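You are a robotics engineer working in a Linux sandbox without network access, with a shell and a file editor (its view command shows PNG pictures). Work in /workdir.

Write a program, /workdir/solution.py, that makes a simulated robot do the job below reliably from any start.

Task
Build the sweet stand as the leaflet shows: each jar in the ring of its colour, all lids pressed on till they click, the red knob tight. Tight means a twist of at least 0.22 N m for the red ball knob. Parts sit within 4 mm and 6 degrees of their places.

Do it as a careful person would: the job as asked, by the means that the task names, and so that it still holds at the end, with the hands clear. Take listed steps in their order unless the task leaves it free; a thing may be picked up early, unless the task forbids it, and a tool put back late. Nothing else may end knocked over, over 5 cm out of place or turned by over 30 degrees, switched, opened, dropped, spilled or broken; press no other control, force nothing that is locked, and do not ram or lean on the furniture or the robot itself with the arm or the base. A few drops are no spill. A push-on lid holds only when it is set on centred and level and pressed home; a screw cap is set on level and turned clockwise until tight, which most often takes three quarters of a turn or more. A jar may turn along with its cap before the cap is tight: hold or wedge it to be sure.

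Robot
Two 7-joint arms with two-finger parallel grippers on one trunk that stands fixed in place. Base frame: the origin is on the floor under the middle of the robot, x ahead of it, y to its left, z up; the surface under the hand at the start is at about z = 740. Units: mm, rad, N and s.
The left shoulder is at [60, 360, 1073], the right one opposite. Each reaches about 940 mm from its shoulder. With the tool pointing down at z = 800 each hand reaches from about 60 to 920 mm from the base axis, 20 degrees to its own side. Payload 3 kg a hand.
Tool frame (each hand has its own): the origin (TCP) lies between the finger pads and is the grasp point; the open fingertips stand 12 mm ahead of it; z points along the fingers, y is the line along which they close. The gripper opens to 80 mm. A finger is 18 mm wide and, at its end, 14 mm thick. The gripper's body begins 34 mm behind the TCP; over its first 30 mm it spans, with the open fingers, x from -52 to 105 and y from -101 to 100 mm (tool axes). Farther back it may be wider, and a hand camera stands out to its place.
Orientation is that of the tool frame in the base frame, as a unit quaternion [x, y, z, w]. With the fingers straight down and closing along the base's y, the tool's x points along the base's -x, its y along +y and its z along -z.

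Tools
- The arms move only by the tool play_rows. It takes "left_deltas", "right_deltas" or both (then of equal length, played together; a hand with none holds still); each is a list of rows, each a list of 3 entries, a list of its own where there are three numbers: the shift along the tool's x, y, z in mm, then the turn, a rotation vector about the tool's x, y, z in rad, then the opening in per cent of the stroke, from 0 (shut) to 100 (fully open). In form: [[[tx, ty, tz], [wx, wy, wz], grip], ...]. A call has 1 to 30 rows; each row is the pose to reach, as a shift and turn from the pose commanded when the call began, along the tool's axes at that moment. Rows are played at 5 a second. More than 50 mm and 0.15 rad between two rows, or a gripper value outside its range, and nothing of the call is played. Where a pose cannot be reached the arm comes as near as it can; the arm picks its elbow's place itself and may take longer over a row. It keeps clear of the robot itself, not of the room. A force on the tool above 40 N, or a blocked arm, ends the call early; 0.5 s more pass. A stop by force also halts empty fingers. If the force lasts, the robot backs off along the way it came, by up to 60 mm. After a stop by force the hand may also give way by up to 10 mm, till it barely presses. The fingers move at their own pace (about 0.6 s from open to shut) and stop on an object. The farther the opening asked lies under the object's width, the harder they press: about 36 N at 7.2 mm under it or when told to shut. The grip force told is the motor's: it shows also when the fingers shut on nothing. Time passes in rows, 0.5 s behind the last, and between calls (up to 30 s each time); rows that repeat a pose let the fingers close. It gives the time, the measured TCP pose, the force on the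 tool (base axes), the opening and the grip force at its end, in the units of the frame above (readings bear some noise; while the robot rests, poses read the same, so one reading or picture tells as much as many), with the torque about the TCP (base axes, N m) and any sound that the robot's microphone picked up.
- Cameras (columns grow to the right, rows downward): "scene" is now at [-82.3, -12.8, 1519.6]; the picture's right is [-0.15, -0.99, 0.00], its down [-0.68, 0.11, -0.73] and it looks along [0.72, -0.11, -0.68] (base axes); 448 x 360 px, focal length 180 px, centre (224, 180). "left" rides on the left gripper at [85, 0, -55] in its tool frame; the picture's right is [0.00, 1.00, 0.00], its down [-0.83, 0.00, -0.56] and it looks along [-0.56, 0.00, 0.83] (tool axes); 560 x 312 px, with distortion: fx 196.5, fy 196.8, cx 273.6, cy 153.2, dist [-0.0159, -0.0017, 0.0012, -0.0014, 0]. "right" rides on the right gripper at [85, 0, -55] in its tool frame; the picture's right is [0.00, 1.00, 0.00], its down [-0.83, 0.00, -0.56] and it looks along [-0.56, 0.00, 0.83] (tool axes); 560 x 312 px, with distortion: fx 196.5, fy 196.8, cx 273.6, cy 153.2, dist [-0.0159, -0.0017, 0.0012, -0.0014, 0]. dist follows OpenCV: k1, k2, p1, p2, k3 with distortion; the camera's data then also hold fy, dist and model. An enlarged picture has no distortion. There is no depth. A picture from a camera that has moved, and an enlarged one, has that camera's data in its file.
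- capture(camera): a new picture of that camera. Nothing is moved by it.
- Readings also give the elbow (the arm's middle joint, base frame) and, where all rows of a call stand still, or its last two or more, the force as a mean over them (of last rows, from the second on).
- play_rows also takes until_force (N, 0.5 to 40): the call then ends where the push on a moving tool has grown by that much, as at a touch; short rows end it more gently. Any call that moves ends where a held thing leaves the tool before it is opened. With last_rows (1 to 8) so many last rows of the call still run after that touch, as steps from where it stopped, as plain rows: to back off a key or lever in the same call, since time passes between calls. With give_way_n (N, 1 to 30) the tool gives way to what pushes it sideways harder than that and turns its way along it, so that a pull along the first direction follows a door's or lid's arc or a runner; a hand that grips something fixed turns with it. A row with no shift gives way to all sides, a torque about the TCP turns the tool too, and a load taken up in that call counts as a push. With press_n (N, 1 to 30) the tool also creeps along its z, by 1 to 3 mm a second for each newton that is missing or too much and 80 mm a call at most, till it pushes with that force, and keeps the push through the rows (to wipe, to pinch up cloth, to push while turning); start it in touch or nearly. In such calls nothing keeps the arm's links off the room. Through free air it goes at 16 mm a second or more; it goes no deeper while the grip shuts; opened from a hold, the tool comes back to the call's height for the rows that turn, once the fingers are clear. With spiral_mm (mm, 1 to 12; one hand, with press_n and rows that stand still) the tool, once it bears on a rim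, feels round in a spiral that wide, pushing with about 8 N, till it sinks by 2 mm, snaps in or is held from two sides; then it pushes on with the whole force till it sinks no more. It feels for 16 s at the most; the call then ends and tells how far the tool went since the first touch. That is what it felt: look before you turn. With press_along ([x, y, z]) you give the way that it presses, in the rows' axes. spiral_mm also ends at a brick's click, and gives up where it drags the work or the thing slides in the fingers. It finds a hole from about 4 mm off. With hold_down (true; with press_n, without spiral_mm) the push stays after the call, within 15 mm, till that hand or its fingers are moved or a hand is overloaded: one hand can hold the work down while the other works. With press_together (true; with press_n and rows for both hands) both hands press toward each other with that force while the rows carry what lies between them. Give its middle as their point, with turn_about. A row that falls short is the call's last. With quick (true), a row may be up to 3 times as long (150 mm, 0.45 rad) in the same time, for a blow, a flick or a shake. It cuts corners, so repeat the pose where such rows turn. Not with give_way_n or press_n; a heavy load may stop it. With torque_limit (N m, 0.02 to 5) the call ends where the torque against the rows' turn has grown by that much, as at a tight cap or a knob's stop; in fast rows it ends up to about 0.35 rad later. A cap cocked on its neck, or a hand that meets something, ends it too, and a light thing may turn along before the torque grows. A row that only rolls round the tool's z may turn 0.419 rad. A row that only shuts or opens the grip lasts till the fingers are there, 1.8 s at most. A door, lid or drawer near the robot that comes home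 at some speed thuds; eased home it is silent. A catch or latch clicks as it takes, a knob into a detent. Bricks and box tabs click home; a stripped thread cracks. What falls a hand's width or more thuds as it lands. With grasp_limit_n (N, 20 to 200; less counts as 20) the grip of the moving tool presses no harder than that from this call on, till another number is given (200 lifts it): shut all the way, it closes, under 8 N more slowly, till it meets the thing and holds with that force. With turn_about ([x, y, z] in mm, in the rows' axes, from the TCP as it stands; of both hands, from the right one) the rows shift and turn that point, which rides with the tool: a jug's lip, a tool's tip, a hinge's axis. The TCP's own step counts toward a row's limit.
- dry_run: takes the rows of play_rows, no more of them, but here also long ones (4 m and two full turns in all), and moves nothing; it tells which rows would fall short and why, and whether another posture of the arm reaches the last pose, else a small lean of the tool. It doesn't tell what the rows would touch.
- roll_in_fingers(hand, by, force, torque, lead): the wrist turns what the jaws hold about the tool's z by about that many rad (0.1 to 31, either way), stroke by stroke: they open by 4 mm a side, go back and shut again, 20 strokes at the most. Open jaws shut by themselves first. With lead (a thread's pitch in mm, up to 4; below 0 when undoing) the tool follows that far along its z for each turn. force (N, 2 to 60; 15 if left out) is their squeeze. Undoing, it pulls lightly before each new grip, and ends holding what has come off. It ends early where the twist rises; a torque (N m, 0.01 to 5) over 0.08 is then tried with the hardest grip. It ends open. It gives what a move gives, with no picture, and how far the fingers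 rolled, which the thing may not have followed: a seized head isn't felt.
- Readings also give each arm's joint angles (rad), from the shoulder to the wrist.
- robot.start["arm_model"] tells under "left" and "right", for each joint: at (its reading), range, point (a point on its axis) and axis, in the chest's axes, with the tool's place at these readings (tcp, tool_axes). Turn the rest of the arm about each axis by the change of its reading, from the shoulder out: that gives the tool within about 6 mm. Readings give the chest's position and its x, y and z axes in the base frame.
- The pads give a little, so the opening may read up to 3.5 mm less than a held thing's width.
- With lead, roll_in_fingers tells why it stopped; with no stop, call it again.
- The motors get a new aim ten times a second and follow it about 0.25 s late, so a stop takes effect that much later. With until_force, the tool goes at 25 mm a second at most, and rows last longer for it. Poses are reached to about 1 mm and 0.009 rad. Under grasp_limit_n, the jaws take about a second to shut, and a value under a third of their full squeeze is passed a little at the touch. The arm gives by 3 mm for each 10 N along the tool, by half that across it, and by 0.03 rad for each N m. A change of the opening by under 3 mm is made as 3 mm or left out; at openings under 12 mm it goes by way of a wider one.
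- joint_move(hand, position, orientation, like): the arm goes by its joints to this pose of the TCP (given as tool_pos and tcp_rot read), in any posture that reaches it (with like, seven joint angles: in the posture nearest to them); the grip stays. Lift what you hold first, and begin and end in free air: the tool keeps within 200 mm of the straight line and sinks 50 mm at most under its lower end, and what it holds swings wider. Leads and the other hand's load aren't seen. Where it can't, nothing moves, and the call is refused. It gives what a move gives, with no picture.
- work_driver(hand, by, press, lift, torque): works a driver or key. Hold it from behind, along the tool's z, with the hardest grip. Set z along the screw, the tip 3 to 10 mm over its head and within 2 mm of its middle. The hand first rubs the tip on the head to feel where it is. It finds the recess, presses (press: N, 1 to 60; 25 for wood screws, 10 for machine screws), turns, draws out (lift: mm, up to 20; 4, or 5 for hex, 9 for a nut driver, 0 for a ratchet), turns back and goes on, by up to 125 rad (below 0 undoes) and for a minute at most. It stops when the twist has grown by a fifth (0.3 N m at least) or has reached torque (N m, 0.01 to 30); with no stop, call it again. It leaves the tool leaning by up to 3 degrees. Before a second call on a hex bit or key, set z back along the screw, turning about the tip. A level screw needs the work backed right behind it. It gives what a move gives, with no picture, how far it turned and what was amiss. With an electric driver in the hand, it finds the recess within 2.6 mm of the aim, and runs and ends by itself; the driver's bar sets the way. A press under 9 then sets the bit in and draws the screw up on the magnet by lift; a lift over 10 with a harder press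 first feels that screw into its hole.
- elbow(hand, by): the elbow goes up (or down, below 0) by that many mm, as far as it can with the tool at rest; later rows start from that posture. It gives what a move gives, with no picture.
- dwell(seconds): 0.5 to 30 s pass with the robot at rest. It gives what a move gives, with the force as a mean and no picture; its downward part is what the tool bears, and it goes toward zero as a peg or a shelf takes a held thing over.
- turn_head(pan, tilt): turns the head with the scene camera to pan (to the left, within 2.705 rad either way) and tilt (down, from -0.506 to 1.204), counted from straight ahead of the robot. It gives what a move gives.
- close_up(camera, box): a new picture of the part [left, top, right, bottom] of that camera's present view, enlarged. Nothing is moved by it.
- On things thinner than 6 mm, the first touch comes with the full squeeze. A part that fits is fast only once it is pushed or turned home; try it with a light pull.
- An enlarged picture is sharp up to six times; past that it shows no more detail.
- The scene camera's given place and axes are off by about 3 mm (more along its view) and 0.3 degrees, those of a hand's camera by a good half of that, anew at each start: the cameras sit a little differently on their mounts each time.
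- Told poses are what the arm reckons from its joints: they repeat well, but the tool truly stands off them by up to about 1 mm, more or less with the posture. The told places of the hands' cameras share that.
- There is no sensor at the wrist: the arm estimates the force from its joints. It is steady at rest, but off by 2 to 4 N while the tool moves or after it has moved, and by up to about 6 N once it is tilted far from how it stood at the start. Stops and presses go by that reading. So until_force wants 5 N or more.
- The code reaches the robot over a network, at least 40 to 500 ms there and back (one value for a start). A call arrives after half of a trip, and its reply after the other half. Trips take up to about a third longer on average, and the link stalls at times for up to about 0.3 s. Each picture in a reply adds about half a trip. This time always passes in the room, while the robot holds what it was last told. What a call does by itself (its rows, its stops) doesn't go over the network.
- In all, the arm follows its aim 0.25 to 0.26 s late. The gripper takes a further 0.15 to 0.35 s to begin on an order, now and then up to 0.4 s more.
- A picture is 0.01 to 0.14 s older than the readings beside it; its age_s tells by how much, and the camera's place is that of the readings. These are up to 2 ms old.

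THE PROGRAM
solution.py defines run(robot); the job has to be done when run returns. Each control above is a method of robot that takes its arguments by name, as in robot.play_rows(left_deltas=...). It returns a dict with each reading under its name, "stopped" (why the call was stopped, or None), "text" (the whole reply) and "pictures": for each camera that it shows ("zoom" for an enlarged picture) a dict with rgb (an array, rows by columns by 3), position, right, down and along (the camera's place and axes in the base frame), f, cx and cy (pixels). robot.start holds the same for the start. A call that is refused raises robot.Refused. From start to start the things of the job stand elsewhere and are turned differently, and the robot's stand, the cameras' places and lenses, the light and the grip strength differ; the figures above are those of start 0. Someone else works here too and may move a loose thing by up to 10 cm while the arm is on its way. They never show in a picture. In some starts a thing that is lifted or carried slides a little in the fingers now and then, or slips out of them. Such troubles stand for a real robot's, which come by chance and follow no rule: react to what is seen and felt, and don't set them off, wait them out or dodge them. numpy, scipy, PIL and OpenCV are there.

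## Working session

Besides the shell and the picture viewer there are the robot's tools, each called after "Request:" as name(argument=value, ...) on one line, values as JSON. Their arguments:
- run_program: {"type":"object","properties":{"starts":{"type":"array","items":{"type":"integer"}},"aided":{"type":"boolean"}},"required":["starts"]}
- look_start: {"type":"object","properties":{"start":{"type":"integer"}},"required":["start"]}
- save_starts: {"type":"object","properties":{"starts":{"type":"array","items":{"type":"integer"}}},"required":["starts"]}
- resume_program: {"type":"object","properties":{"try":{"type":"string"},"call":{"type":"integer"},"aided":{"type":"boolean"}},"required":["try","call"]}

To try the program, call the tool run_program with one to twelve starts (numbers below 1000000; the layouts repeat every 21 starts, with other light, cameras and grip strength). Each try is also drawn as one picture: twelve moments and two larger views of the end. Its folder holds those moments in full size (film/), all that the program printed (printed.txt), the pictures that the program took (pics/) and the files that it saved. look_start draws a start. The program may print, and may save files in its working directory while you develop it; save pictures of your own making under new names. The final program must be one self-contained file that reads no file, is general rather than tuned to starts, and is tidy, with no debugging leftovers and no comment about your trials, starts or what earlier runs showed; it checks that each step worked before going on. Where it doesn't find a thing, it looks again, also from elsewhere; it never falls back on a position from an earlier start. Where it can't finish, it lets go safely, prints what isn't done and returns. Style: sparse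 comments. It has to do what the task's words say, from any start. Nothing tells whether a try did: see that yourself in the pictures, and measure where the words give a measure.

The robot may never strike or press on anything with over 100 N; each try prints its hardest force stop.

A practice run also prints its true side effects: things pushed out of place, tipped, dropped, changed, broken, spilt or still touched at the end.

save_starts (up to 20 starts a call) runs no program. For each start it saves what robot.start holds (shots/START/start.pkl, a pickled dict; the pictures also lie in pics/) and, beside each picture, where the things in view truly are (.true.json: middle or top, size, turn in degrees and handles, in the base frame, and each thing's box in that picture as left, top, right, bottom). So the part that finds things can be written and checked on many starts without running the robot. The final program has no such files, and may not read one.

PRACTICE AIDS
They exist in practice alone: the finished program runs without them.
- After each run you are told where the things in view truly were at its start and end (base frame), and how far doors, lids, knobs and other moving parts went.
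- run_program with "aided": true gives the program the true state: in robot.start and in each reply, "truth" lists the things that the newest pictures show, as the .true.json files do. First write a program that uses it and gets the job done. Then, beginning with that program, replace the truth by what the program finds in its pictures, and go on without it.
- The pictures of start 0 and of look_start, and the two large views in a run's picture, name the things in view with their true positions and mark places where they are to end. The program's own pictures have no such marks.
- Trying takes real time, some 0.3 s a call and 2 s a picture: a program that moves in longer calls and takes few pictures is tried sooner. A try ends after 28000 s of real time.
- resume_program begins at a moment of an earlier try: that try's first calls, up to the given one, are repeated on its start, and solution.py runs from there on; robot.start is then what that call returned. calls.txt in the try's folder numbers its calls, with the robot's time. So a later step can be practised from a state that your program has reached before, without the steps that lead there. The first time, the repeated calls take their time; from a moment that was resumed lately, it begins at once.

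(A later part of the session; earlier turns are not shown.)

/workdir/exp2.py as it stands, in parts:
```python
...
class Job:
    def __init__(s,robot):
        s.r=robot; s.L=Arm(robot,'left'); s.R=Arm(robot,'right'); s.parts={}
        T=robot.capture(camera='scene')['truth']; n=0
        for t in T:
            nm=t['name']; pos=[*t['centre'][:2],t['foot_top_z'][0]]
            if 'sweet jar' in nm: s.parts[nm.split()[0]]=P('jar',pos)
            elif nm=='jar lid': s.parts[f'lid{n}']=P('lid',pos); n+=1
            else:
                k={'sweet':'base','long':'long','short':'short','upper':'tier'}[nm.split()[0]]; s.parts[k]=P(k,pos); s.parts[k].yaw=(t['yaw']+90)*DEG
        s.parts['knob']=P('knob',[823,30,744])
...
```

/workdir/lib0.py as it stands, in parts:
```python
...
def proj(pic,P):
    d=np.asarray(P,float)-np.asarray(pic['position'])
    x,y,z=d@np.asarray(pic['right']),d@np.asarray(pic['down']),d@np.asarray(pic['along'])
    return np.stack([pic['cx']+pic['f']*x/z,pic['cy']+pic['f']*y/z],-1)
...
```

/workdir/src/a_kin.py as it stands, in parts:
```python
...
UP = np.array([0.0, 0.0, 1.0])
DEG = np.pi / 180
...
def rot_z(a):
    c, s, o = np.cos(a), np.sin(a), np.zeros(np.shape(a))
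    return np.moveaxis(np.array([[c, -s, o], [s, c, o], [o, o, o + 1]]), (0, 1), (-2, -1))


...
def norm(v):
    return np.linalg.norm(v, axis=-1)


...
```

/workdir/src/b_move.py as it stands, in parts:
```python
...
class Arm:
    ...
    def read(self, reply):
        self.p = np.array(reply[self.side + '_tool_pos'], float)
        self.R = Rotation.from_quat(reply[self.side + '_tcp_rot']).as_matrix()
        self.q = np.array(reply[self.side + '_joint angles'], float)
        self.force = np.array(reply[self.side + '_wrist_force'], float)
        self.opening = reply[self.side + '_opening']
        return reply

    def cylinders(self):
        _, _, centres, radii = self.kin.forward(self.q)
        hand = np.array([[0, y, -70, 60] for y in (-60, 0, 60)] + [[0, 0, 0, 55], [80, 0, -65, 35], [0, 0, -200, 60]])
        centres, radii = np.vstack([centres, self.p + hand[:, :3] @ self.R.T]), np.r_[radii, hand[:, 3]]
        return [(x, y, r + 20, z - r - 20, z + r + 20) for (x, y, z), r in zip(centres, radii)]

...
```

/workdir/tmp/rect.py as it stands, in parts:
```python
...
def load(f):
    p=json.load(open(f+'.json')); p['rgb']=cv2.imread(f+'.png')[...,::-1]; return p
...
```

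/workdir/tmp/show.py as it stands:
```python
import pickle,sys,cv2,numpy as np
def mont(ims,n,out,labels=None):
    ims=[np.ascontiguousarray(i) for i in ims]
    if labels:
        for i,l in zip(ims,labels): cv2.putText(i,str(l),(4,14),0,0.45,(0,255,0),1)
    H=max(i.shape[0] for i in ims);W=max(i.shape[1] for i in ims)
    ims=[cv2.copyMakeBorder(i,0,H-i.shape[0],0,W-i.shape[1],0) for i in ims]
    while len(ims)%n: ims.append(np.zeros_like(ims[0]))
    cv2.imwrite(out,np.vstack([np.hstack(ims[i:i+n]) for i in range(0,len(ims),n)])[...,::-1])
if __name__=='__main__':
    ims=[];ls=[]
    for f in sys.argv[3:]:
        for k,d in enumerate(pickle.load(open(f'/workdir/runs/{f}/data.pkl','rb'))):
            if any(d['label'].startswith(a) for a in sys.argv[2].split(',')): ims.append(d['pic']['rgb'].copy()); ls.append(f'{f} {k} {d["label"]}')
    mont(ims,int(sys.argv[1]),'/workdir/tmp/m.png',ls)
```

View /workdir/tmp/m2.png

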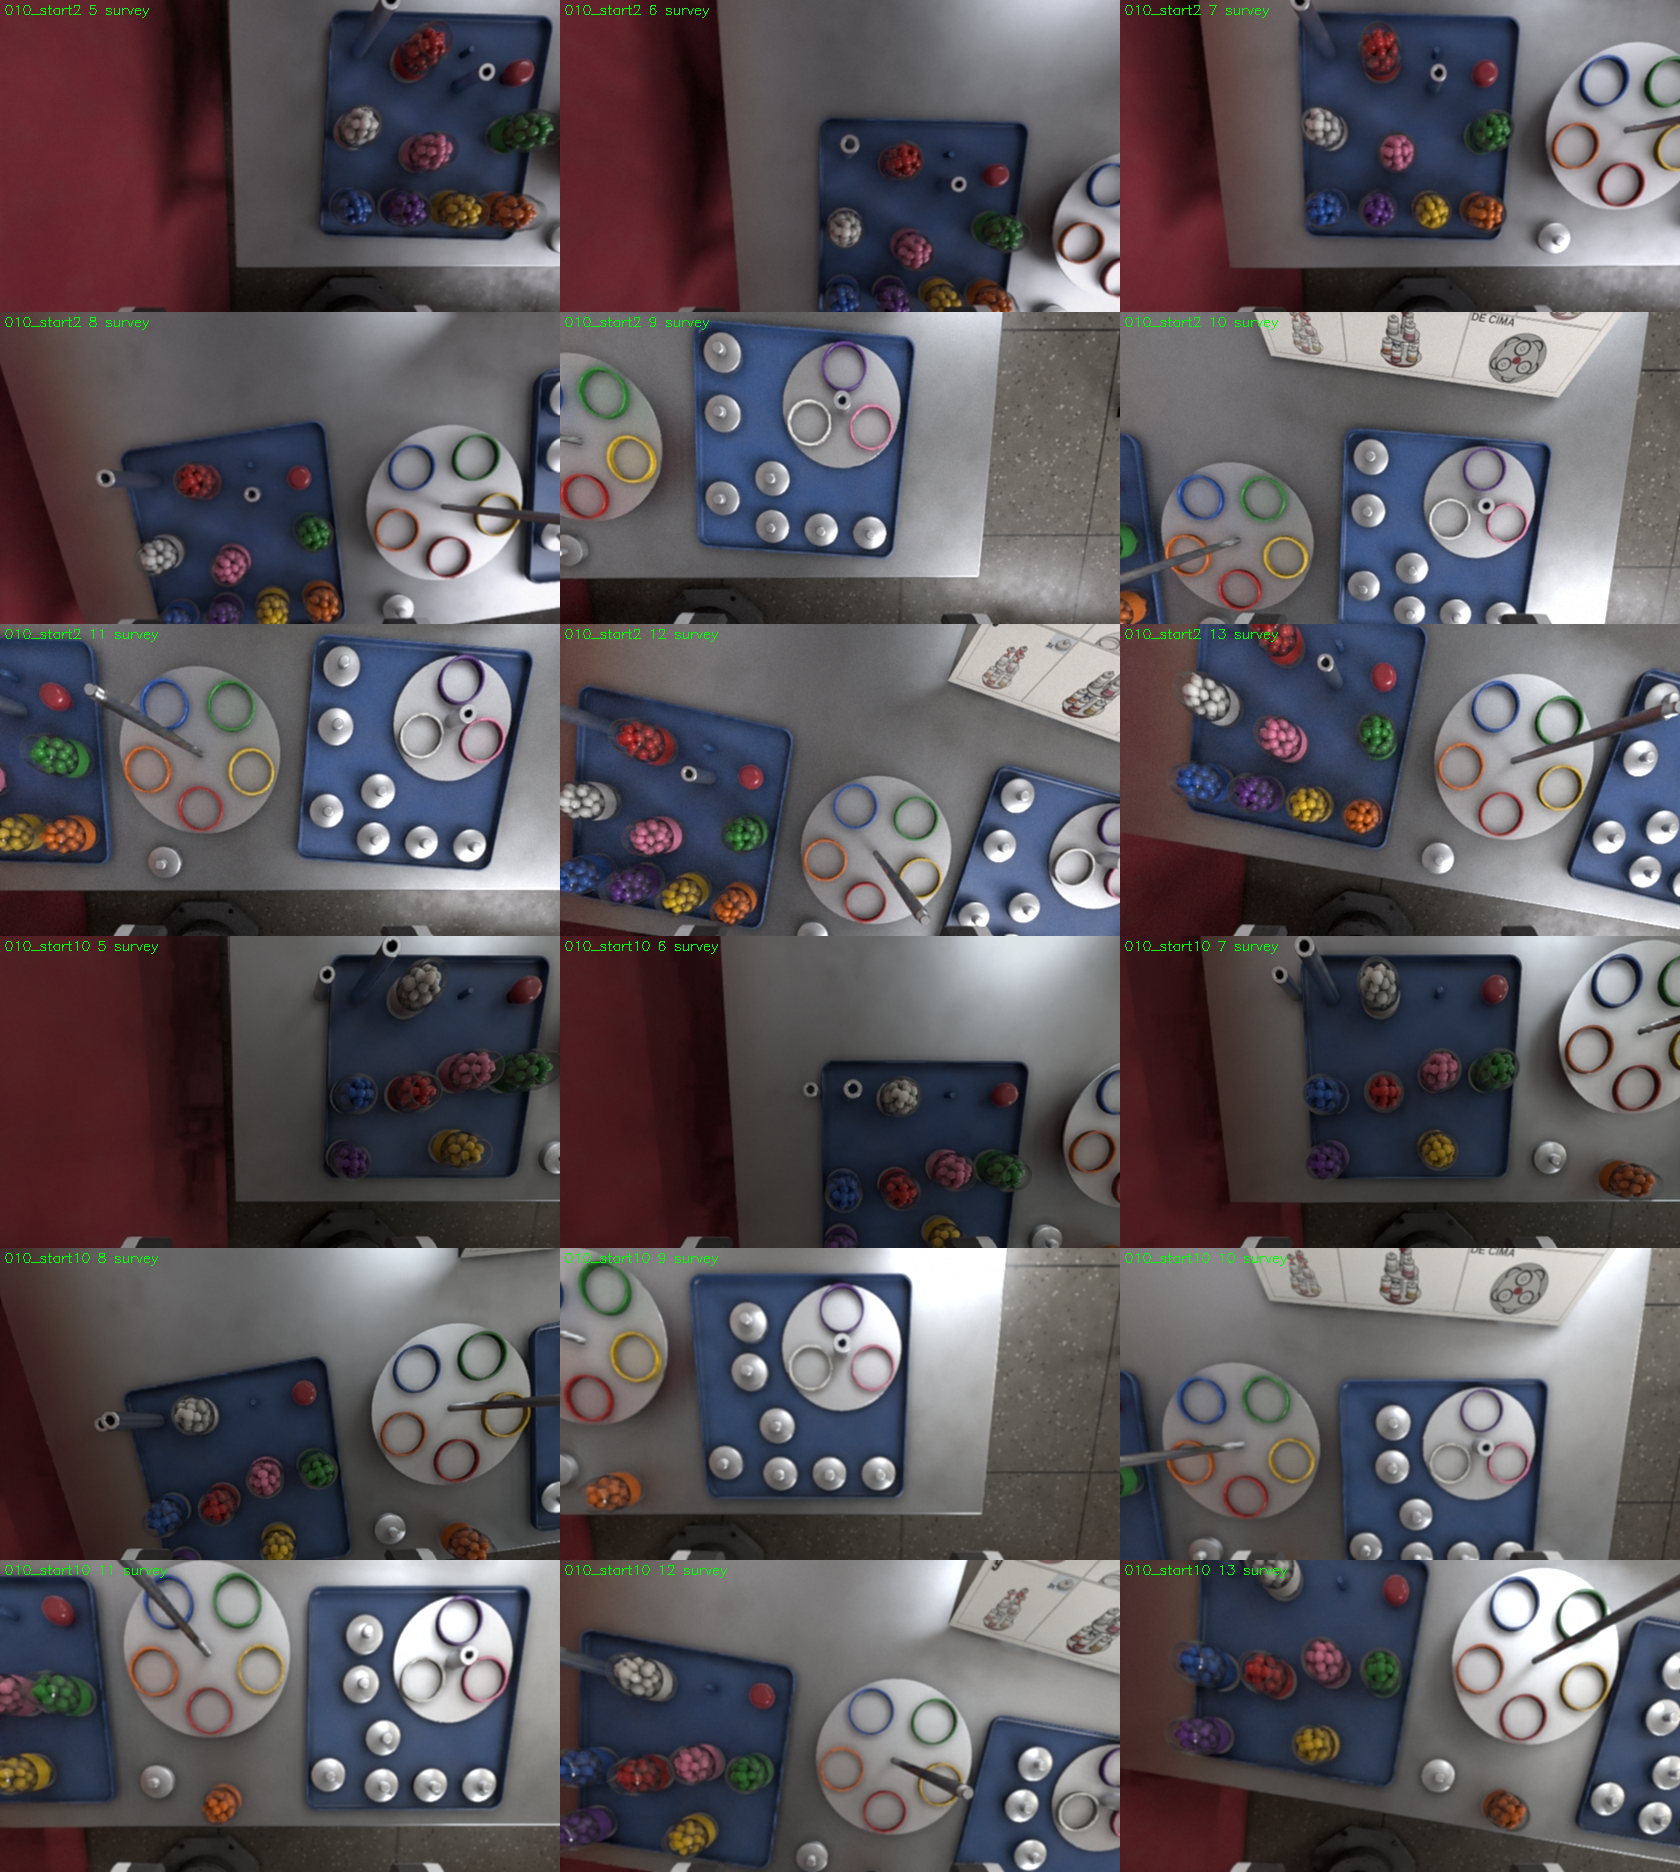

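View /workdir/tmp/m.png

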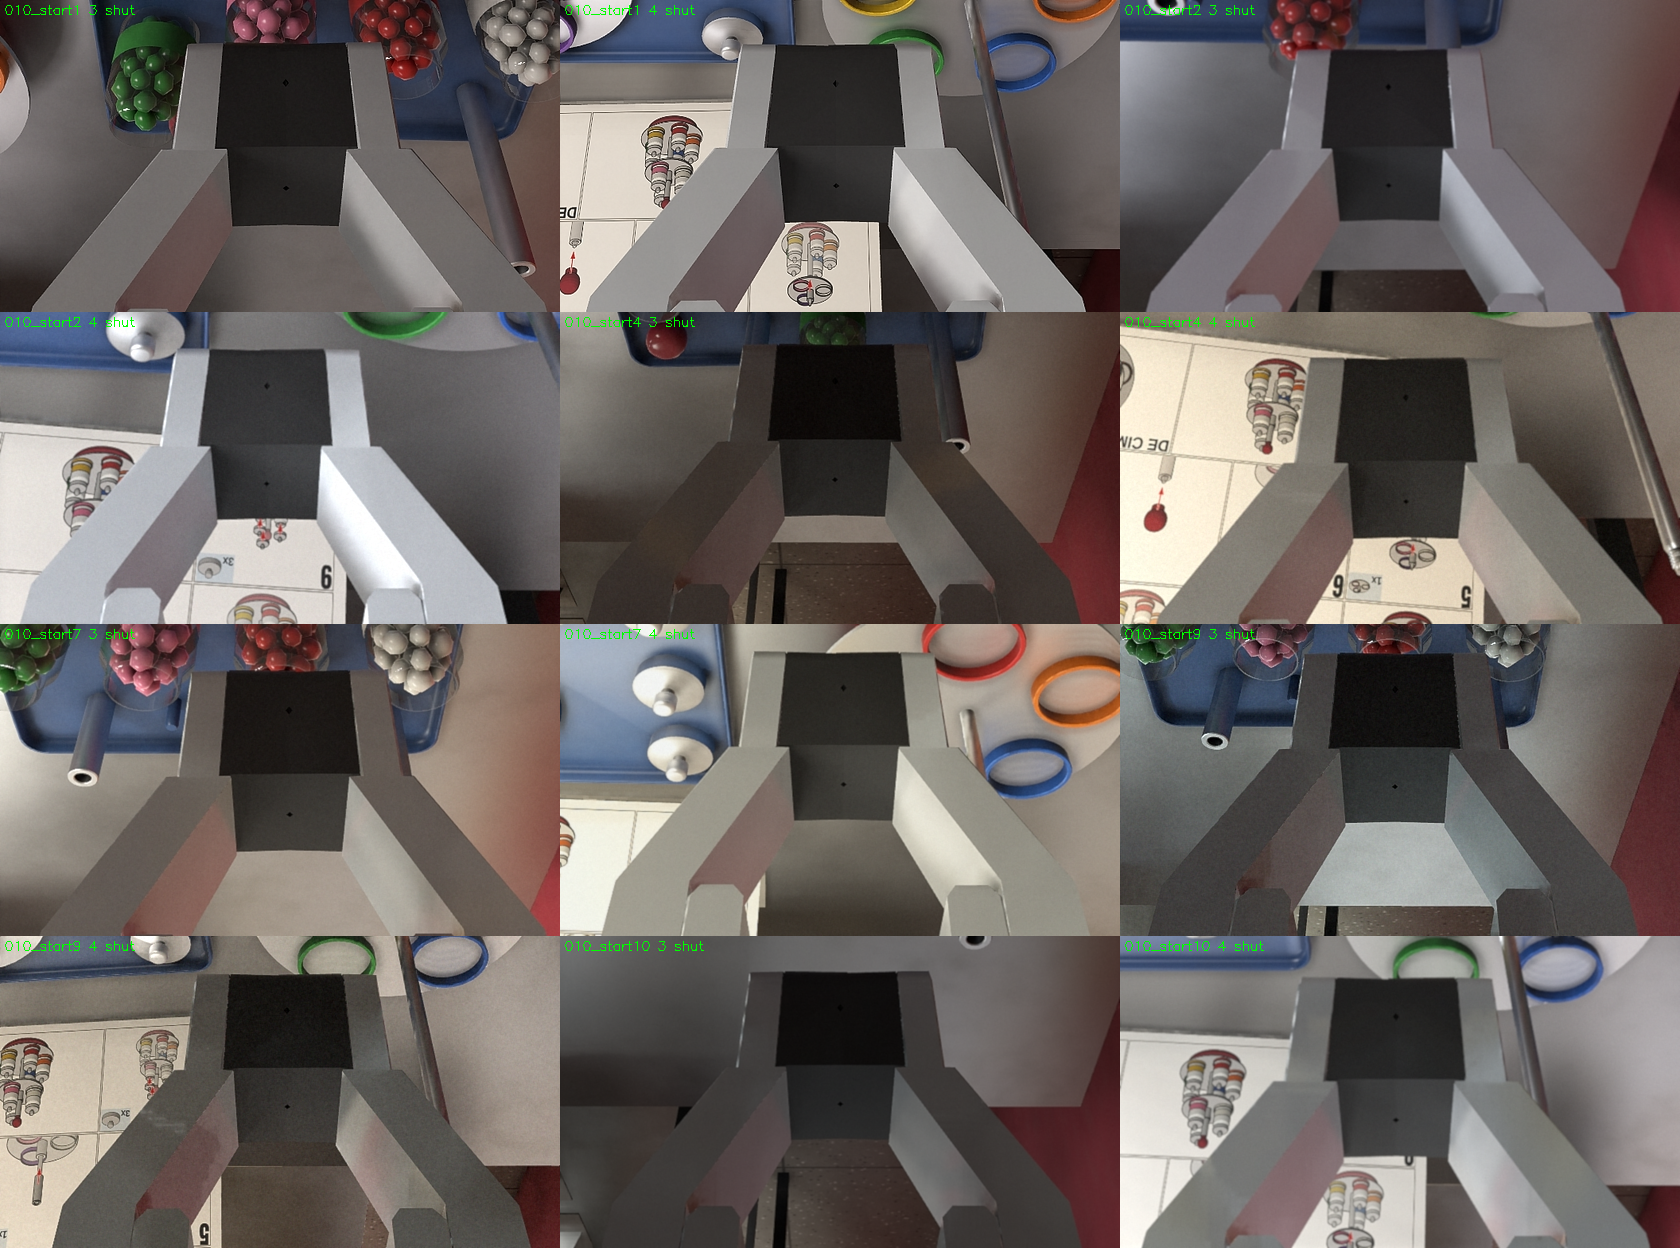

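```bash
cd /workdir && cat > tmp/col.py <<'E'
import pickle,sys,cv2,numpy as np
sys.path.insert(0,'/workdir'); from lib0 import proj
np.set_printoptions(precision=2,suppress=True,linewidth=170)
acc={}
for s in (1,2,4,7,9,10):
    D=pickle.load(open(f'/workdir/runs/010_start{s}/data.pkl','rb'))
    print(s,{k:(v['f'],v['cx'],v['cy'],v.get('dist')) for k,v in D[0]['start'].items() if k!='scene'})
    T=D[0]['truth']; B=T[0]
    for side in ('left','right'):
      for t in T:
        if 'sweet jar' not in t['name']: continue
        vals=[]
        for d in D:
            if d['label']!='survey' or d['side']!=side: continue
            p=d['pic']; L=np.log(cv2.GaussianBlur(p['rgb'].astype(np.float32),(0,0),3)+15)
            u=proj(p,np.r_[t['centre'][:2],790]).round().astype(int)
            if 5<u[0]<555 and 5<u[1]<305: v=L[u[1],u[0]]; vals.append(np.r_[v-v.mean(),v.mean()-np.median(L)])
        if vals: acc.setdefault(t['name'],[]).append(np.median(vals,0))
for k,v in acc.items(): print(k,np.mean(v,0),np.std(v,0))
d=D[3]; print({k:v for k,v in d['pic'].items() if k!='rgb'}); print(d['R'].T@(d['pic']['position']-d['p']), d['R'].T@np.array([d['pic'][k] for k in ('right','down','along')]).T)
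print([t['name'] for t in D[9]['truth']]); print([t['name'] for t in D[6]['truth']])
E
python3 tmp/col.py
```

```text
1 {'right': (196.5, 273.6, 153.2, array([-0.02, -0.  ,  0.  , -0.  ,  0.  ])), 'left': (196.5, 273.6, 153.2, array([-0.02, -0.  ,  0.  , -0.  ,  0.  ]))}
2 {'right': (196.5, 273.6, 153.2, array([-0.02, -0.  ,  0.  , -0.  ,  0.  ])), 'left': (196.5, 273.6, 153.2, array([-0.02, -0.  ,  0.  , -0.  ,  0.  ]))}
4 {'right': (196.5, 273.6, 153.2, array([-0.02, -0.  ,  0.  , -0.  ,  0.  ])), 'left': (196.5, 273.6, 153.2, array([-0.02, -0.  ,  0.  , -0.  ,  0.  ]))}
7 {'right': (196.5, 273.6, 153.2, array([-0.02, -0.  ,  0.  , -0.  ,  0.  ])), 'left': (196.5, 273.6, 153.2, array([-0.02, -0.  ,  0.  , -0.  ,  0.  ]))}
9 {'right': (196.5, 273.6, 153.2, array([-0.02, -0.  ,  0.  , -0.  ,  0.  ])), 'left': (196.5, 273.6, 153.2, array([-0.02, -0.  ,  0.  , -0.  ,  0.  ]))}
10 {'right': (196.5, 273.6, 153.2, array([-0.02, -0.  ,  0.  , -0.  ,  0.  ])), 'left': (196.5, 273.6, 153.2, array([-0.02, -0.  ,  0.  , -0.  ,  0.  ]))}
red sweet jar [ 0.56 -0.25 -0.3  -0.3 ] [0.11 0.06 0.06 0.04]
yellow sweet jar [ 0.44  0.21 -0.65 -0.06] [0.06 0.05 0.1  0.08]
green sweet jar [-0.13  0.33 -0.2  -0.36] [0.06 0.07 0.03 0.09]
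blue sweet jar [-0.28 -0.05  0.34 -0.15] [0.08 0.01 0.07 0.05]
orange sweet jar [ 0.56 -0.02 -0.54 -0.17] [0.07 0.02 0.09 0.1 ]
pink sweet jar [ 0.3  -0.22 -0.08  0.11] [0.03 0.01 0.03 0.07]
purple sweet jar [ 0.06 -0.24  0.18 -0.21] [0.03 0.06 0.06 0.08]
white sweet jar [ 0.05  0.01 -0.06  0.33] [0.03 0.01 0.03 0.12]
{'position': array([ 516.5,  129.8, 1155.8]), 'right': array([0., 1., 0.]), 'down': array([ 0.83, -0.  ,  0.56]), 'along': array([ 0.56,  0.  , -0.83]), 'f': 680.0, 'cx': 277.6, 'cy': -151.4, 'age_s': 0.017}
[ 84.8    0.03 -54.1 ] [[ 0.   -0.83 -0.56]
 [ 1.    0.    0.  ]
 [-0.   -0.56  0.83]]
['sweet stand base', 'red sweet jar', 'yellow sweet jar', 'green sweet jar', 'blue sweet jar', 'orange sweet jar', 'pink sweet jar', 'purple sweet jar', 'white sweet jar', 'long spacer sleeve', 'short spacer sleeve', 'upper tier', 'jar lid', 'jar lid', 'jar lid', 'jar lid']
['sweet stand base', 'red sweet jar', 'yellow sweet jar', 'green sweet jar', 'blue sweet jar', 'orange sweet jar', 'pink sweet jar', 'purple sweet jar', 'white sweet jar', 'long spacer sleeve', 'short spacer sleeve', 'upper tier', 'jar lid', 'jar lid', 'jar lid', 'jar lid']
```

```bash
cd /workdir && python3 - <<'E'
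import pickle,numpy as np
from scipy.spatial.transform import Rotation as Rot
np.set_printoptions(precision=2,suppress=True,linewidth=170)
C=np.array([[0,1,0],[-0.8269,0,-0.5622],[-0.5622,0,0.8269]]).T
for s in (1,2,4,7,9,10):
    D=pickle.load(open(f'/workdir/runs/010_start{s}/data.pkl','rb'))
    for k in (1,3,5,2,4,10):
        d=D[k];p=d['pic']; A=d['R'].T@np.array([p[k] for k in ('right','down','along')]).T
        print(s,d['side'],d['label'],d['R'].T@(p['position']-d['p']),Rot.from_matrix(C.T@A).as_rotvec()*1000,p['f'],p['cx'],p['cy'],d['opening'])
E
```

```text
1 left open [ 84.8  -0.1 -54.5] [ 0.64  0.59 -0.36] 384.9 277.8 -5.4 80.1
1 left shut [ 84.8  -0.1 -54.6] [ 0.64  0.5  -0.44] 680.0 277.6 -151.4 0.0
1 left survey [ 84.88  -0.06 -54.14] [-0.66 -0.49 -0.84] 277.0 277.7 224.5 79.6
1 right open [ 85.2   -0.27 -54.4 ] [ 0.42  0.83 -0.16] 384.9 277.8 -5.4 80.1
1 right shut [ 85.2   -0.27 -54.4 ] [ 0.5   0.83 -0.16] 680.0 277.6 -151.4 0.0
1 right survey [ 84.92   0.94 -54.23] [-0.87  0.16 -0.17] 277.0 277.7 224.5 79.7
2 left open [ 84.9  -0.1 -54.4] [-0.66  0.61 -0.57] 384.9 277.8 -5.4 80.1
2 left shut [ 84.8  -0.3 -54.5] [-0.8   0.53 -0.48] 680.0 277.6 -151.4 0.0
2 left survey [ 85.06   0.09 -53.97] [ 0.79 -1.34 -1.07] 277.0 277.7 224.5 80.1
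2 right open [ 85.5  -0.4 -54.6] [-0.75  0.51  0.11] 384.9 277.8 -5.4 80.1
2 right shut [ 85.3  -0.4 -54.8] [-0.66  0.51  0.11] 680.0 277.6 -151.4 0.0
2 right survey [ 84.48   0.56 -54.88] [ 0.47 -0.76 -0.73] 277.0 277.7 224.5 79.8
4 left open [ 85.3   0.1 -54.4] [-0.3   0.86 -2.05] 384.9 277.8 -5.4 80.0
4 left shut [ 85.2   0.1 -54.5] [-0.3   0.93 -2.06] 680.0 277.6 -151.4 0.0
4 left survey [ 84.56  -0.18 -54.5 ] [-0.3   1.12 -4.2 ] 277.0 277.7 224.5 79.4
4 right open [ 84.7   0.  -54.4] [ 0.2   0.56 -1.86] 384.9 277.8 -5.4 80.0
4 right shut [ 84.7   0.  -54.4] [ 0.2   0.56 -1.86] 680.0 277.6 -151.4 0.0
4 right survey [ 85.3    0.   -54.83] [-0.56  1.69 -1.41] 277.0 277.7 224.5 79.8
7 left open [ 84.99  -0.2  -54.67] [ 0.25 -0.74  0.47] 384.9 277.8 -5.4 80.1
7 left shut [ 84.99  -0.1  -54.57] [ 0.48 -0.73  0.59] 680.0 277.6 -151.4 0.0
7 left survey [ 84.59   0.6  -54.71] [-0.05  0.34 -0.47] 277.0 277.7 224.5 79.4
7 right open [ 85.6   0.3 -54.6] [-0.03 -0.67  0.41] 384.9 277.8 -5.4 80.1
7 right shut [ 85.6   0.2 -54.5] [ 0.06 -0.74  0.42] 680.0 277.6 -151.4 0.0
7 right survey [ 84.88   0.31 -55.28] [ 1.43 -0.61  1.08] 277.0 277.7 224.5 79.8
9 left open [ 85.   -0.1 -54.5] [0.56 2.33 0.24] 384.9 277.8 -5.4 79.9
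9 left shut [ 85.   -0.1 -54.5] [0.47 2.33 0.24] 680.0 277.6 -151.4 0.0
9 left survey [ 85.09  -0.09 -54.28] [-0.79  0.18 -0.59] 277.0 277.7 224.5 79.4
9 right open [ 84.5  -0.6 -54.5] [0.86 1.68 0.73] 384.9 277.8 -5.4 79.9
9 right shut [ 84.5  -0.6 -54.5] [0.86 1.68 0.73] 680.0 277.6 -151.4 0.0
9 right survey [ 84.94   0.66 -54.68] [ 0.28 -1.44  0.55] 277.0 277.7 224.5 79.7
10 left open [ 84.9   0.  -54. ] [1.   0.64 0.73] 384.9 277.8 -5.4 80.0
10 left shut [ 84.8    0.03 -54.1 ] [ 0.92  1.96 -0.98] 680.0 277.6 -151.4 0.0
10 left survey [ 84.33  -0.32 -54.39] [-1.38  0.28 -2.12] 277.0 277.7 224.5 80.0
10 right open [ 84.9  -0.5 -54.3] [ 0.78  1.39 -0.28] 384.9 277.8 -5.4 80.0
10 right shut [ 84.8  -0.5 -54.4] [ 0.69  1.32 -0.19] 680.0 277.6 -151.4 0.0
10 right survey [ 85.22   0.1  -54.33] [-1.55  0.28 -0.52] 277.0 277.7 224.5 80.0
```

```bash
cd /workdir && cat > src/c_see.py <<'E'


# Colours are differences of the logarithms of red, green and blue from their mean.
COLOURS = {'red': (0.56, -0.25, -0.31), 'orange': (0.56, -0.02, -0.54), 'yellow': (0.44, 0.21, -0.65),
           'green': (-0.13, 0.33, -0.20), 'blue': (-0.28, -0.05, 0.33), 'purple': (0.06, -0.24, 0.18),
           'pink': (0.30, -0.22, -0.08), 'white': (0.05, 0.01, -0.06)}
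TRAY_COLOUR = np.array([-0.25, 0.0, 0.25])
LIGHT, ANY = np.full(3, 0.58), np.zeros(3)


def unit(v):
    return v / norm(v)[..., None]


def tone(colour):
    """The mix of channels in which a colour stands out from both table and tray."""
    return LIGHT if colour == 'white' else unit(COLOURS[colour] - TRAY_COLOUR / 2)


# An outline is rows of point, tangent, outward direction and the tone that falls off outward (ANY: not known).
def arc(eye, centre, r, mix, part=0, inner=False):
    """A level circle; part 1 is its half that faces the eye, -1 the other half."""
    a = np.linspace(0, 2 * np.pi, int(24 + 1.2 * r), endpoint=False)
    out = np.stack([np.cos(a), np.sin(a), 0 * a], 1)
    points = centre + r * out
    rows = np.stack([points, np.cross(UP, out), -out if inner else out, mix + 0 * out], 1)
    return rows[part * ((eye - points) * out).sum(1) >= 0]


def line(a, b, out, mix, step=2.0):
    points = np.linspace(a, b, int(norm(np.subtract(b, a)) / step) + 3)[1:-1]
    return np.stack(np.broadcast_arrays(points, unit(np.subtract(b, a)), np.array(out, float), mix), 1)


def flanks(eye, r, z0, z1, mix):
    """The two straight edges that an upright cylinder shows."""
    if np.hypot(*eye[:2]) < r + 0.12 * abs(eye[2] - z0):
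        return np.zeros((0, 4, 3))
    heading, spread = np.arctan2(eye[1], eye[0]), np.arccos(r / np.hypot(*eye[:2]))
    outs = [np.array([np.cos(a), np.sin(a), 0]) for a in (heading - spread, heading + spread)]
    return np.vstack([line(r * out + z0 * UP, r * out + z1 * UP, out, mix, 2 + (z1 - z0) / 40) for out in outs])


def ball(eye, centre, r, mix):
    distance = norm(eye - centre)
    turn = Rotation.align_vectors([eye - centre], [UP])[0].as_matrix()
    rows = arc(eye, r * r / distance * UP, r * np.sqrt(1 - (r / distance) ** 2), mix)
    rows[:, :3] = rows[:, :3] @ turn.T
    rows[:, 0] += centre
    return rows


def ring(eye, foot, colour):
    mix, top = tone(colour), foot + RING_HEIGHT * UP
    return np.vstack([arc(eye, foot, 31.1, mix, 1), arc(eye, top, 31.1, mix, -1),
                      arc(eye, top, 28.2, mix, 1, True), arc(eye, foot, 28.2, mix, -1, True)])


def hidden(points, eye, cylinders):
    """Which points lie behind upright cylinders."""
    mask = np.zeros(len(points), bool)
    ray = eye - points
    for x, y, r, z0, z1 in cylinders:
        ends = np.clip((np.array([[z0], [z1]]) - points[:, 2]) / (ray[:, 2] + 1e-9), 0, 1)
        to_axis = [x, y] - points[:, :2]
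        t = np.clip((to_axis * ray[:, :2]).sum(1) / (norm(ray[:, :2]) ** 2 + 1e-9), ends.min(0), ends.max(0))
        mask |= (norm(to_axis - t[:, None] * ray[:, :2]) < r) & (ends[0] != ends[1])
    return mask


class View:
    """An enlarged picture with its camera; mount is the camera's shift and turn from where it is told to be."""

    def __init__(self, picture, mount):
        axes = np.array([picture[key] for key in ('right', 'down', 'along')]).T
        self.eye = picture['position'] + axes @ mount[:3]
        self.axes = axes @ Rotation.from_rotvec(mount[3:]).as_matrix()
        self.f, self.centre = picture['f'], np.array([picture['cx'], picture['cy']]) - 0.5
        self.tones = np.log(cv2.GaussianBlur(picture['rgb'].astype(np.float32), (0, 0), 1.1) + 15)
        self.slopes = [cv2.Scharr(self.tones, -1, dx, 1 - dx, scale=1 / 32) for dx in (1, 0)]
        self.free = np.zeros(self.tones.shape[:2], np.float32)
        self.free[3:-3, 3:-3] = 1

    def project(self, points):
        d = (points - self.eye) @ self.axes
        return self.centre + self.f * d[..., :2] / np.maximum(d[..., 2:], 1)

    def cover(self, centres, radii):
        """Marks balls as blocking the view."""
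        depth = (centres - self.eye) @ self.axes[:, 2]
        for pixel, r, d in zip(self.project(centres), radii, depth):
            if d > 25:
                cv2.circle(self.free, tuple(pixel.round().astype(int).tolist()), int(self.f * r / d), 0, -1)

    @staticmethod
    def sample(image, pixels):
        grid = pixels.astype(np.float32).reshape(-1, pixels.shape[-2], 2)
        return cv2.remap(image, grid, None, cv2.INTER_LINEAR).reshape(pixels.shape[:-1] + image.shape[2:])

    def contrast(self, pixels, normals, mix):
        """Steepness of the picture across and along edges."""
        gx, gy = (self.sample(slope, pixels) for slope in self.slopes)
        nx, ny = normals[:, :1], normals[:, 1:]
        across, along = -gx * nx - gy * ny, gx * ny - gy * nx
        known = mix.any(1)
        return [np.where(known, (g * mix).sum(-1), norm(g)) for g in (across, along)]

    def agreement(self, pixels, normals, mix):
        across, along = self.contrast(pixels, normals, mix)
        return (np.maximum(across, 0) ** 2 - along ** 2) / (across ** 2 + along ** 2 + 0.015 ** 2)

    def edges(self, outline, pos, R, blockers):
        """The visible part of an outline at a pose: points, pixels, normals in the picture and tones."""
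        rows = outline(R.T @ (self.eye - pos))
        points, tangents, outs = pos + rows[:, 0] @ R.T, rows[:, 1] @ R.T, rows[:, 2] @ R.T
        pixels = self.project(points)
        normals = unit(self.project(points + 0.1 * tangents) - pixels)[:, ::-1] * [1, -1]
        normals *= np.sign(((self.project(points + 0.1 * outs) - pixels) * normals).sum(1))[:, None]
        seen = (self.sample(self.free, pixels) > 0.9) & ~hidden(points, self.eye, blockers)
        return points[seen], pixels[seen], normals[seen], rows[seen, 3]

    def offsets(self, pixels, normals, mix, reach):
        """How far out along the normals the picture's edges lie, and how sure each is."""
        steps = np.arange(-reach, reach + 0.1, 0.5)
        across, along = self.contrast(pixels + steps[:, None, None] * normals, normals, mix)
        peak = (across[1:-1] >= across[:-2]) & (across[1:-1] > across[2:]) & (across[1:-1] > 1.5 * abs(along[1:-1]))
        merit = peak * np.sqrt(np.maximum(across[1:-1], 0)) * np.exp(-(steps[1:-1, None] / reach) ** 2)
        k, i = merit.argmax(0) + 1, np.arange(len(pixels))
        before, top, after = across[k - 1, i], across[k, i], across[k + 1, i]
        fine = np.clip((before - after) / np.minimum(4 * (before - 2 * top + after), -1e-9), -0.25, 0.25)
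        return steps[k] + fine, (merit.max(0) > 0) * top ** 2 / (top ** 2 + 0.015 ** 2)


def match(views, outline, pos, R, motions, spans, blockers=()):
    """Fits an outline to pictures. Each motion is a shift and a turn about pos, searched within its span.

    Returns the position, the axes and the share of the visible outline that lies on edges.
    """
    motions, spans = np.array(motions, float), np.array(spans, float)

    def linearise():
        for view in views:
            points, pixels, normals, mix = view.edges(outline, pos, R, blockers)
            if len(points):
                moved = points + 0.01 * (motions[:, None, :3] + np.cross(motions[:, None, 3:], points - pos))
                yield view, pixels, normals, mix, (view.project(moved) - pixels) / 0.01

    def move(amounts):
        twist = amounts @ motions
        return pos + twist[:3], Rotation.from_rotvec(twist[3:]).as_matrix() @ R

    seen = list(linearise())
    if sum(len(pixels) for _, pixels, *_ in seen) < 15:
        return pos, R, 0.0
    rates = np.max([np.sqrt((flow ** 2).sum(2).mean(1)) for *_, flow in seen], 0)
    counts = (spans * rates / 2.2).astype(int)
    while np.prod(2 * counts + 1) > 9000:
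        counts[counts.argmax()] -= 1
    grid = np.stack(np.meshgrid(*[np.arange(-n, n + 1) * s / max(n, 1) for n, s in zip(counts, spans)]), -1)
    grid = grid.reshape(-1, len(spans))
    merit = sum(view.agreement(pixels + np.tensordot(grid, flow, 1), normals, mix).sum(1)
                for view, pixels, normals, mix, flow in seen)
    total = grid[(merit * (1 - 0.1 * ((grid / spans) ** 2).mean(1))).argmax()]
    pos, R = move(total)
    for reach in (4, 3, 2.5, 2.5):
        rows = [(np.einsum('kni,ni->nk', flow, normals), *view.offsets(pixels, normals, mix, reach))
                for view, pixels, normals, mix, flow in linearise()]
        if not rows:
            return pos, R, 0.0
        J, off, sure = (np.concatenate(column) for column in zip(*rows))
        step, prior = np.zeros(len(spans)), 4 / spans ** 2
        for _ in range(5):
            weight = sure / (1 + ((off - J @ step) / (0.25 * reach)) ** 2)
            step = np.linalg.solve(J.T * weight @ J + np.diag(prior), J.T * weight @ off - prior * total)
        total = total + step
        pos, R = move(step)
    return pos, R, float((sure * (abs(off - J @ step) < 1.2)).mean())
E
cat > src/d_parts.py <<'E'


RING_HEIGHT = 8.0
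LOWER = {'blue': 36, 'green': -36, 'orange': 108, 'yellow': -108, 'red': 180}
UPPER = {'purple': 0, 'white': 120, 'pink': -120}
X, Y, Z, _, _, TURN = np.eye(6) * [1, 1, 1, DEG, DEG, DEG]


def polar(r, azimuth, z):
    return np.array([r * np.cos(azimuth * DEG), r * np.sin(azimuth * DEG), z])


def base_outline(eye):
    return np.vstack([arc(eye, 36 * UP, 112, ANY)] + [ring(eye, polar(76, a, 36), c) for c, a in LOWER.items()])


def tier_outline(eye):
    rings = [ring(eye, polar(52, UPPER[c], 5), c) for c in ('purple', 'pink')]
    return np.vstack([arc(eye, 5 * UP, 86, ANY), arc(eye, 40 * UP, 5.75, LIGHT, inner=True)] + rings)
E
cat > tmp/dev.py <<'E'
import pickle,sys,time,glob
sys.path.insert(0,'/workdir/tmp')
from show import mont
for _f in sorted(glob.glob('/workdir/src/[a-e]_*.py')): exec(compile(open(_f).read(),_f,'exec'))
np.set_printoptions(precision=2,suppress=True,linewidth=170)
def loadrun(n): return pickle.load(open(f'/workdir/runs/{n}/data.pkl','rb'))
def overlay(pic,view,items,sc=1,blockers=()):
    im=cv2.resize(pic['rgb'],None,fx=sc,fy=sc,interpolation=cv2.INTER_CUBIC)
    im=np.clip(im*min(3,110/np.median(im)),0,255).astype(np.uint8)
    for outline,pos,R in items:
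        for u in view.edges(outline,pos,R,blockers)[1]:
            cv2.circle(im,tuple((((u+.5)*sc-.5)*16).round().astype(int).tolist()),12,(0,255,0),-1,cv2.LINE_AA,4)
    return im
def tfind(T,name): return [t for t in T if name in t['name']]
def tpos(t): return np.array([*t['centre'][:2],t['foot_top_z'][0]])
def bundle(pics,things,m0=np.zeros(6),free_f=False,iters=(6,4,3,2.5,2.5),blockers=()):
    """things: list of [outline,pos,yaw]; returns mount, f scale, things"""
    x=np.r_[m0*[1,1,1,1000,1000,1000],0,np.concatenate([np.r_[p,y/DEG] for _,p,y in things])]
    V=[View(p,m0) for p in pics]
    def setv(x):
        for v,p in zip(V,pics):
            A=np.array([p[k] for k in ('right','down','along')]).T
            v.eye=p['position']+A@x[:3]; v.axes=A@Rotation.from_rotvec(x[3:6]/1000).as_matrix(); v.f=p['f']*(1+x[6]/1000)
    for reach in iters:
        setv(x); obs=[]
        for v in V:
            for k,(o,_,_) in enumerate(things):
                pos,R=x[7+4*k:10+4*k],rot_z(x[10+4*k]*DEG)
                P,u,n,mix=v.edges(o,pos,R,blockers)
                if len(P)<10: continue
                off,sure=v.offsets(u,n,mix,reach); obs.append((v,k,(P-pos)@R,u+off[:,None]*n,n,np.sqrt(sure)))
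        def res(x):
            setv(x)
            return np.concatenate([((v.project(x[7+4*k:10+4*k]+L@rot_z(x[10+4*k]*DEG).T)-u)*n).sum(1)*w for v,k,L,u,n,w in obs]+[x[:3]/5,x[3:6]/5,[x[6]*(.1 if free_f else 100)]])
        r=least_squares(res,x,loss='cauchy',f_scale=.2*reach); x=r.x
    return x,np.median(abs(r.fun))
E
cat > tmp/t1.py <<'E'
exec(open('/workdir/tmp/dev.py').read())
out={}
for s in (1,2,4,7,9,10):
    D=loadrun(f'010_start{s}'); T=D[0]['truth']; b=T[0]; t=tfind(T,'tier')[0]
    B=[base_outline,tpos(b),(b['yaw']+90)*DEG]; Ti=[tier_outline,tpos(t),(t['yaw']+90)*DEG]
    print(s,tpos(b),b['yaw']+90,tpos(t),t['yaw']+90)
    pb=[d['pic'] for d in D if d['label']=='base']; ps=[d['pic'] for d in D if d['label']=='survey' and d['side']=='right']
    for nm,pics,th,ff in (('base',pb,[B],0),('all',pb+ps,[B,Ti],0),('all f',pb+ps,[B,Ti],1),('survey',ps,[B,Ti],0)):
        x,e=bundle(pics,th,free_f=ff,iters=(7,6,4,3,2.5,2.5)); print('  ',nm,x,e.round(2))
        if nm=='all': out[s]=x
pickle.dump(out,open('/workdir/tmp/ref.pkl','wb'))
E
time python3 tmp/t1.py
```

```text
1 [ 778. -209.  740.] -3.0 [ 777. -557.  744.] 0.0
   base [   1.42   -0.44    1.66   -0.46   -5.33    6.42   -0.    777.82 -210.06  741.     -3.42] 0.31
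   all [   0.47   -0.34    2.22    0.73   -1.98    2.05   -0.    777.85 -210.11  740.3    -3.12  776.61 -558.17  743.25   -0.06] 0.33
   all f [   0.34   -0.26    4.28    0.77   -1.67    2.15   -6.36  777.86 -210.12  740.52   -3.12  776.59 -558.24  743.8    -0.02] 0.33
   survey [  -1.24    2.13    0.93    1.33   -0.56    2.16   -0.    775.74 -209.29  742.08   -3.11  774.56 -557.08  745.66    0.08] 0.35
2 [ 723. -204.  740.] -1.0 [ 774. -569.  744.] -4.0
   base [  -1.16   -0.88   -0.52    2.24   11.78  -20.25   -0.    722.89 -203.78  739.85   -0.02] 0.34
   all [   1.13   -0.78    2.25    0.55    1.89   -0.79  -11.78  722.85 -203.73  741.5    -1.27  774.27 -568.81  745.54   -3.95] 0.37
   all f [   1.13   -0.78    2.25    0.55    1.88   -0.79  -11.79  722.85 -203.73  741.5    -1.27  774.27 -568.81  745.54   -3.94] 0.37
   survey [  -0.85    2.79    0.9    -0.26    2.28   -1.05   -0.    718.32 -202.42  739.52   -1.25  769.76 -566.91  743.27   -3.86] 0.38
4 [ 767. -153.  740.] 0.0 [ 771. -507.  744.] 2.0
   base [  -1.7    -1.39    4.71    0.43    2.54   -1.56   -0.    767.57 -153.25  739.56    0.19] 0.32
   all [  -2.17   -0.65    8.21    1.67    3.24    1.56  -11.78  767.57 -153.26  740.23    0.03  771.84 -507.25  744.23    2.12] 0.36
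   all f [  -2.17   -0.65    8.22    1.66    3.24    1.56  -11.81  767.57 -153.26  740.23    0.03  771.84 -507.25  744.23    2.12] 0.36
   survey [  -2.31   -3.93   44.93    1.39    3.45    1.5    -0.    763.34 -153.7   699.61    0.02  767.46 -507.35  703.57    2.28] 0.4
7 [ 757. -191.  740.] 4.0 [ 778. -571.  744.] -1.0
   base [  -0.24    0.     -2.6    -2.49   -1.8    -1.25   -0.    756.25 -190.42  741.08    3.75] 0.32
   all [  -0.51    1.     -0.58   -0.43   -0.9    -2.57   -6.61  756.25 -190.47  741.59    3.84  777.46 -571.07  744.97   -1.78] 0.36
   all f [  -0.52    1.     -0.55   -0.42   -0.89   -2.57   -6.71  756.25 -190.48  741.6     3.84  777.46 -571.07  744.98   -1.78] 0.36
   survey [  -1.2    17.87  -89.14   -0.4     0.19   -2.72   -0.    754.94 -190.62  829.41    3.89  776.14 -570.92  833.52   -1.51] 0.38
9 [ 763. -138.  740.] 3.0 [ 788. -500.  744.] 5.0
   base [   1.47   -1.11    5.3     2.33   -9.93   20.67  -25.73  762.26 -137.71  741.57    1.8 ] 0.3
   all [  -2.33   -0.63   -2.81    4.34    3.71    2.97   -0.    762.22 -137.7   740.48    3.04  787.59 -500.18  743.36    4.56] 0.36
   all f [  -2.65    0.11    1.19    5.78    4.55    3.24  -12.47  762.23 -137.74  741.24    3.04  787.62 -500.29  744.83    4.57] 0.35
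   survey [  -3.39    0.46   -0.75    5.82    5.34    3.4     0.    761.42 -137.4   738.28    3.04  786.71 -499.94  742.24    4.65] 0.36
10 [ 768. -216.  740.] 1.0 [ 764. -566.  744.] 0.0
   base [  -0.23   -0.      4.16    3.26    0.07    0.93   -0.    768.   -215.63  739.8     0.95] 0.35
   all [   0.32    0.26    3.49    2.9    -1.2     0.19   -0.    767.97 -215.61  740.69    0.97  763.8  -565.94  745.64   -0.13] 0.38
   all f [   0.14    0.56    5.58    3.41   -0.76    0.31   -6.71  767.97 -215.64  741.1     0.97  763.77 -566.02  746.35   -0.09] 0.37
   survey [  -1.04    4.56    0.06    3.92   -2.61   -0.87    0.    764.56 -213.72  745.49    1.02  760.73 -563.81  749.69   -0.11] 0.37
real	0m53.261s
user	1m30.962s
sys	0m1.397s
```

```bash
cd /workdir && cat > tmp/t2.py <<'E'
exec(open('/workdir/tmp/dev.py').read())
ref=pickle.load(open('/workdir/tmp/ref.pkl','rb')); ims=[]
for s in (1,10):
    D=loadrun(f'010_start{s}'); x=ref[s]; m=x[:6]/[1,1,1,1000,1000,1000]
    for k in (15,9):
        p=D[k]['pic']; v=View(p,m)
        im=overlay(p,v,[(base_outline,x[7:10],rot_z(x[10]*DEG)),(tier_outline,x[11:14],rot_z(x[14]*DEG))],3)
        ims.append(im[50:850,400:1250])
mont(ims,2,'/workdir/tmp/m.png')
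E
python3 tmp/t2.py
```

```text
(no output)
```

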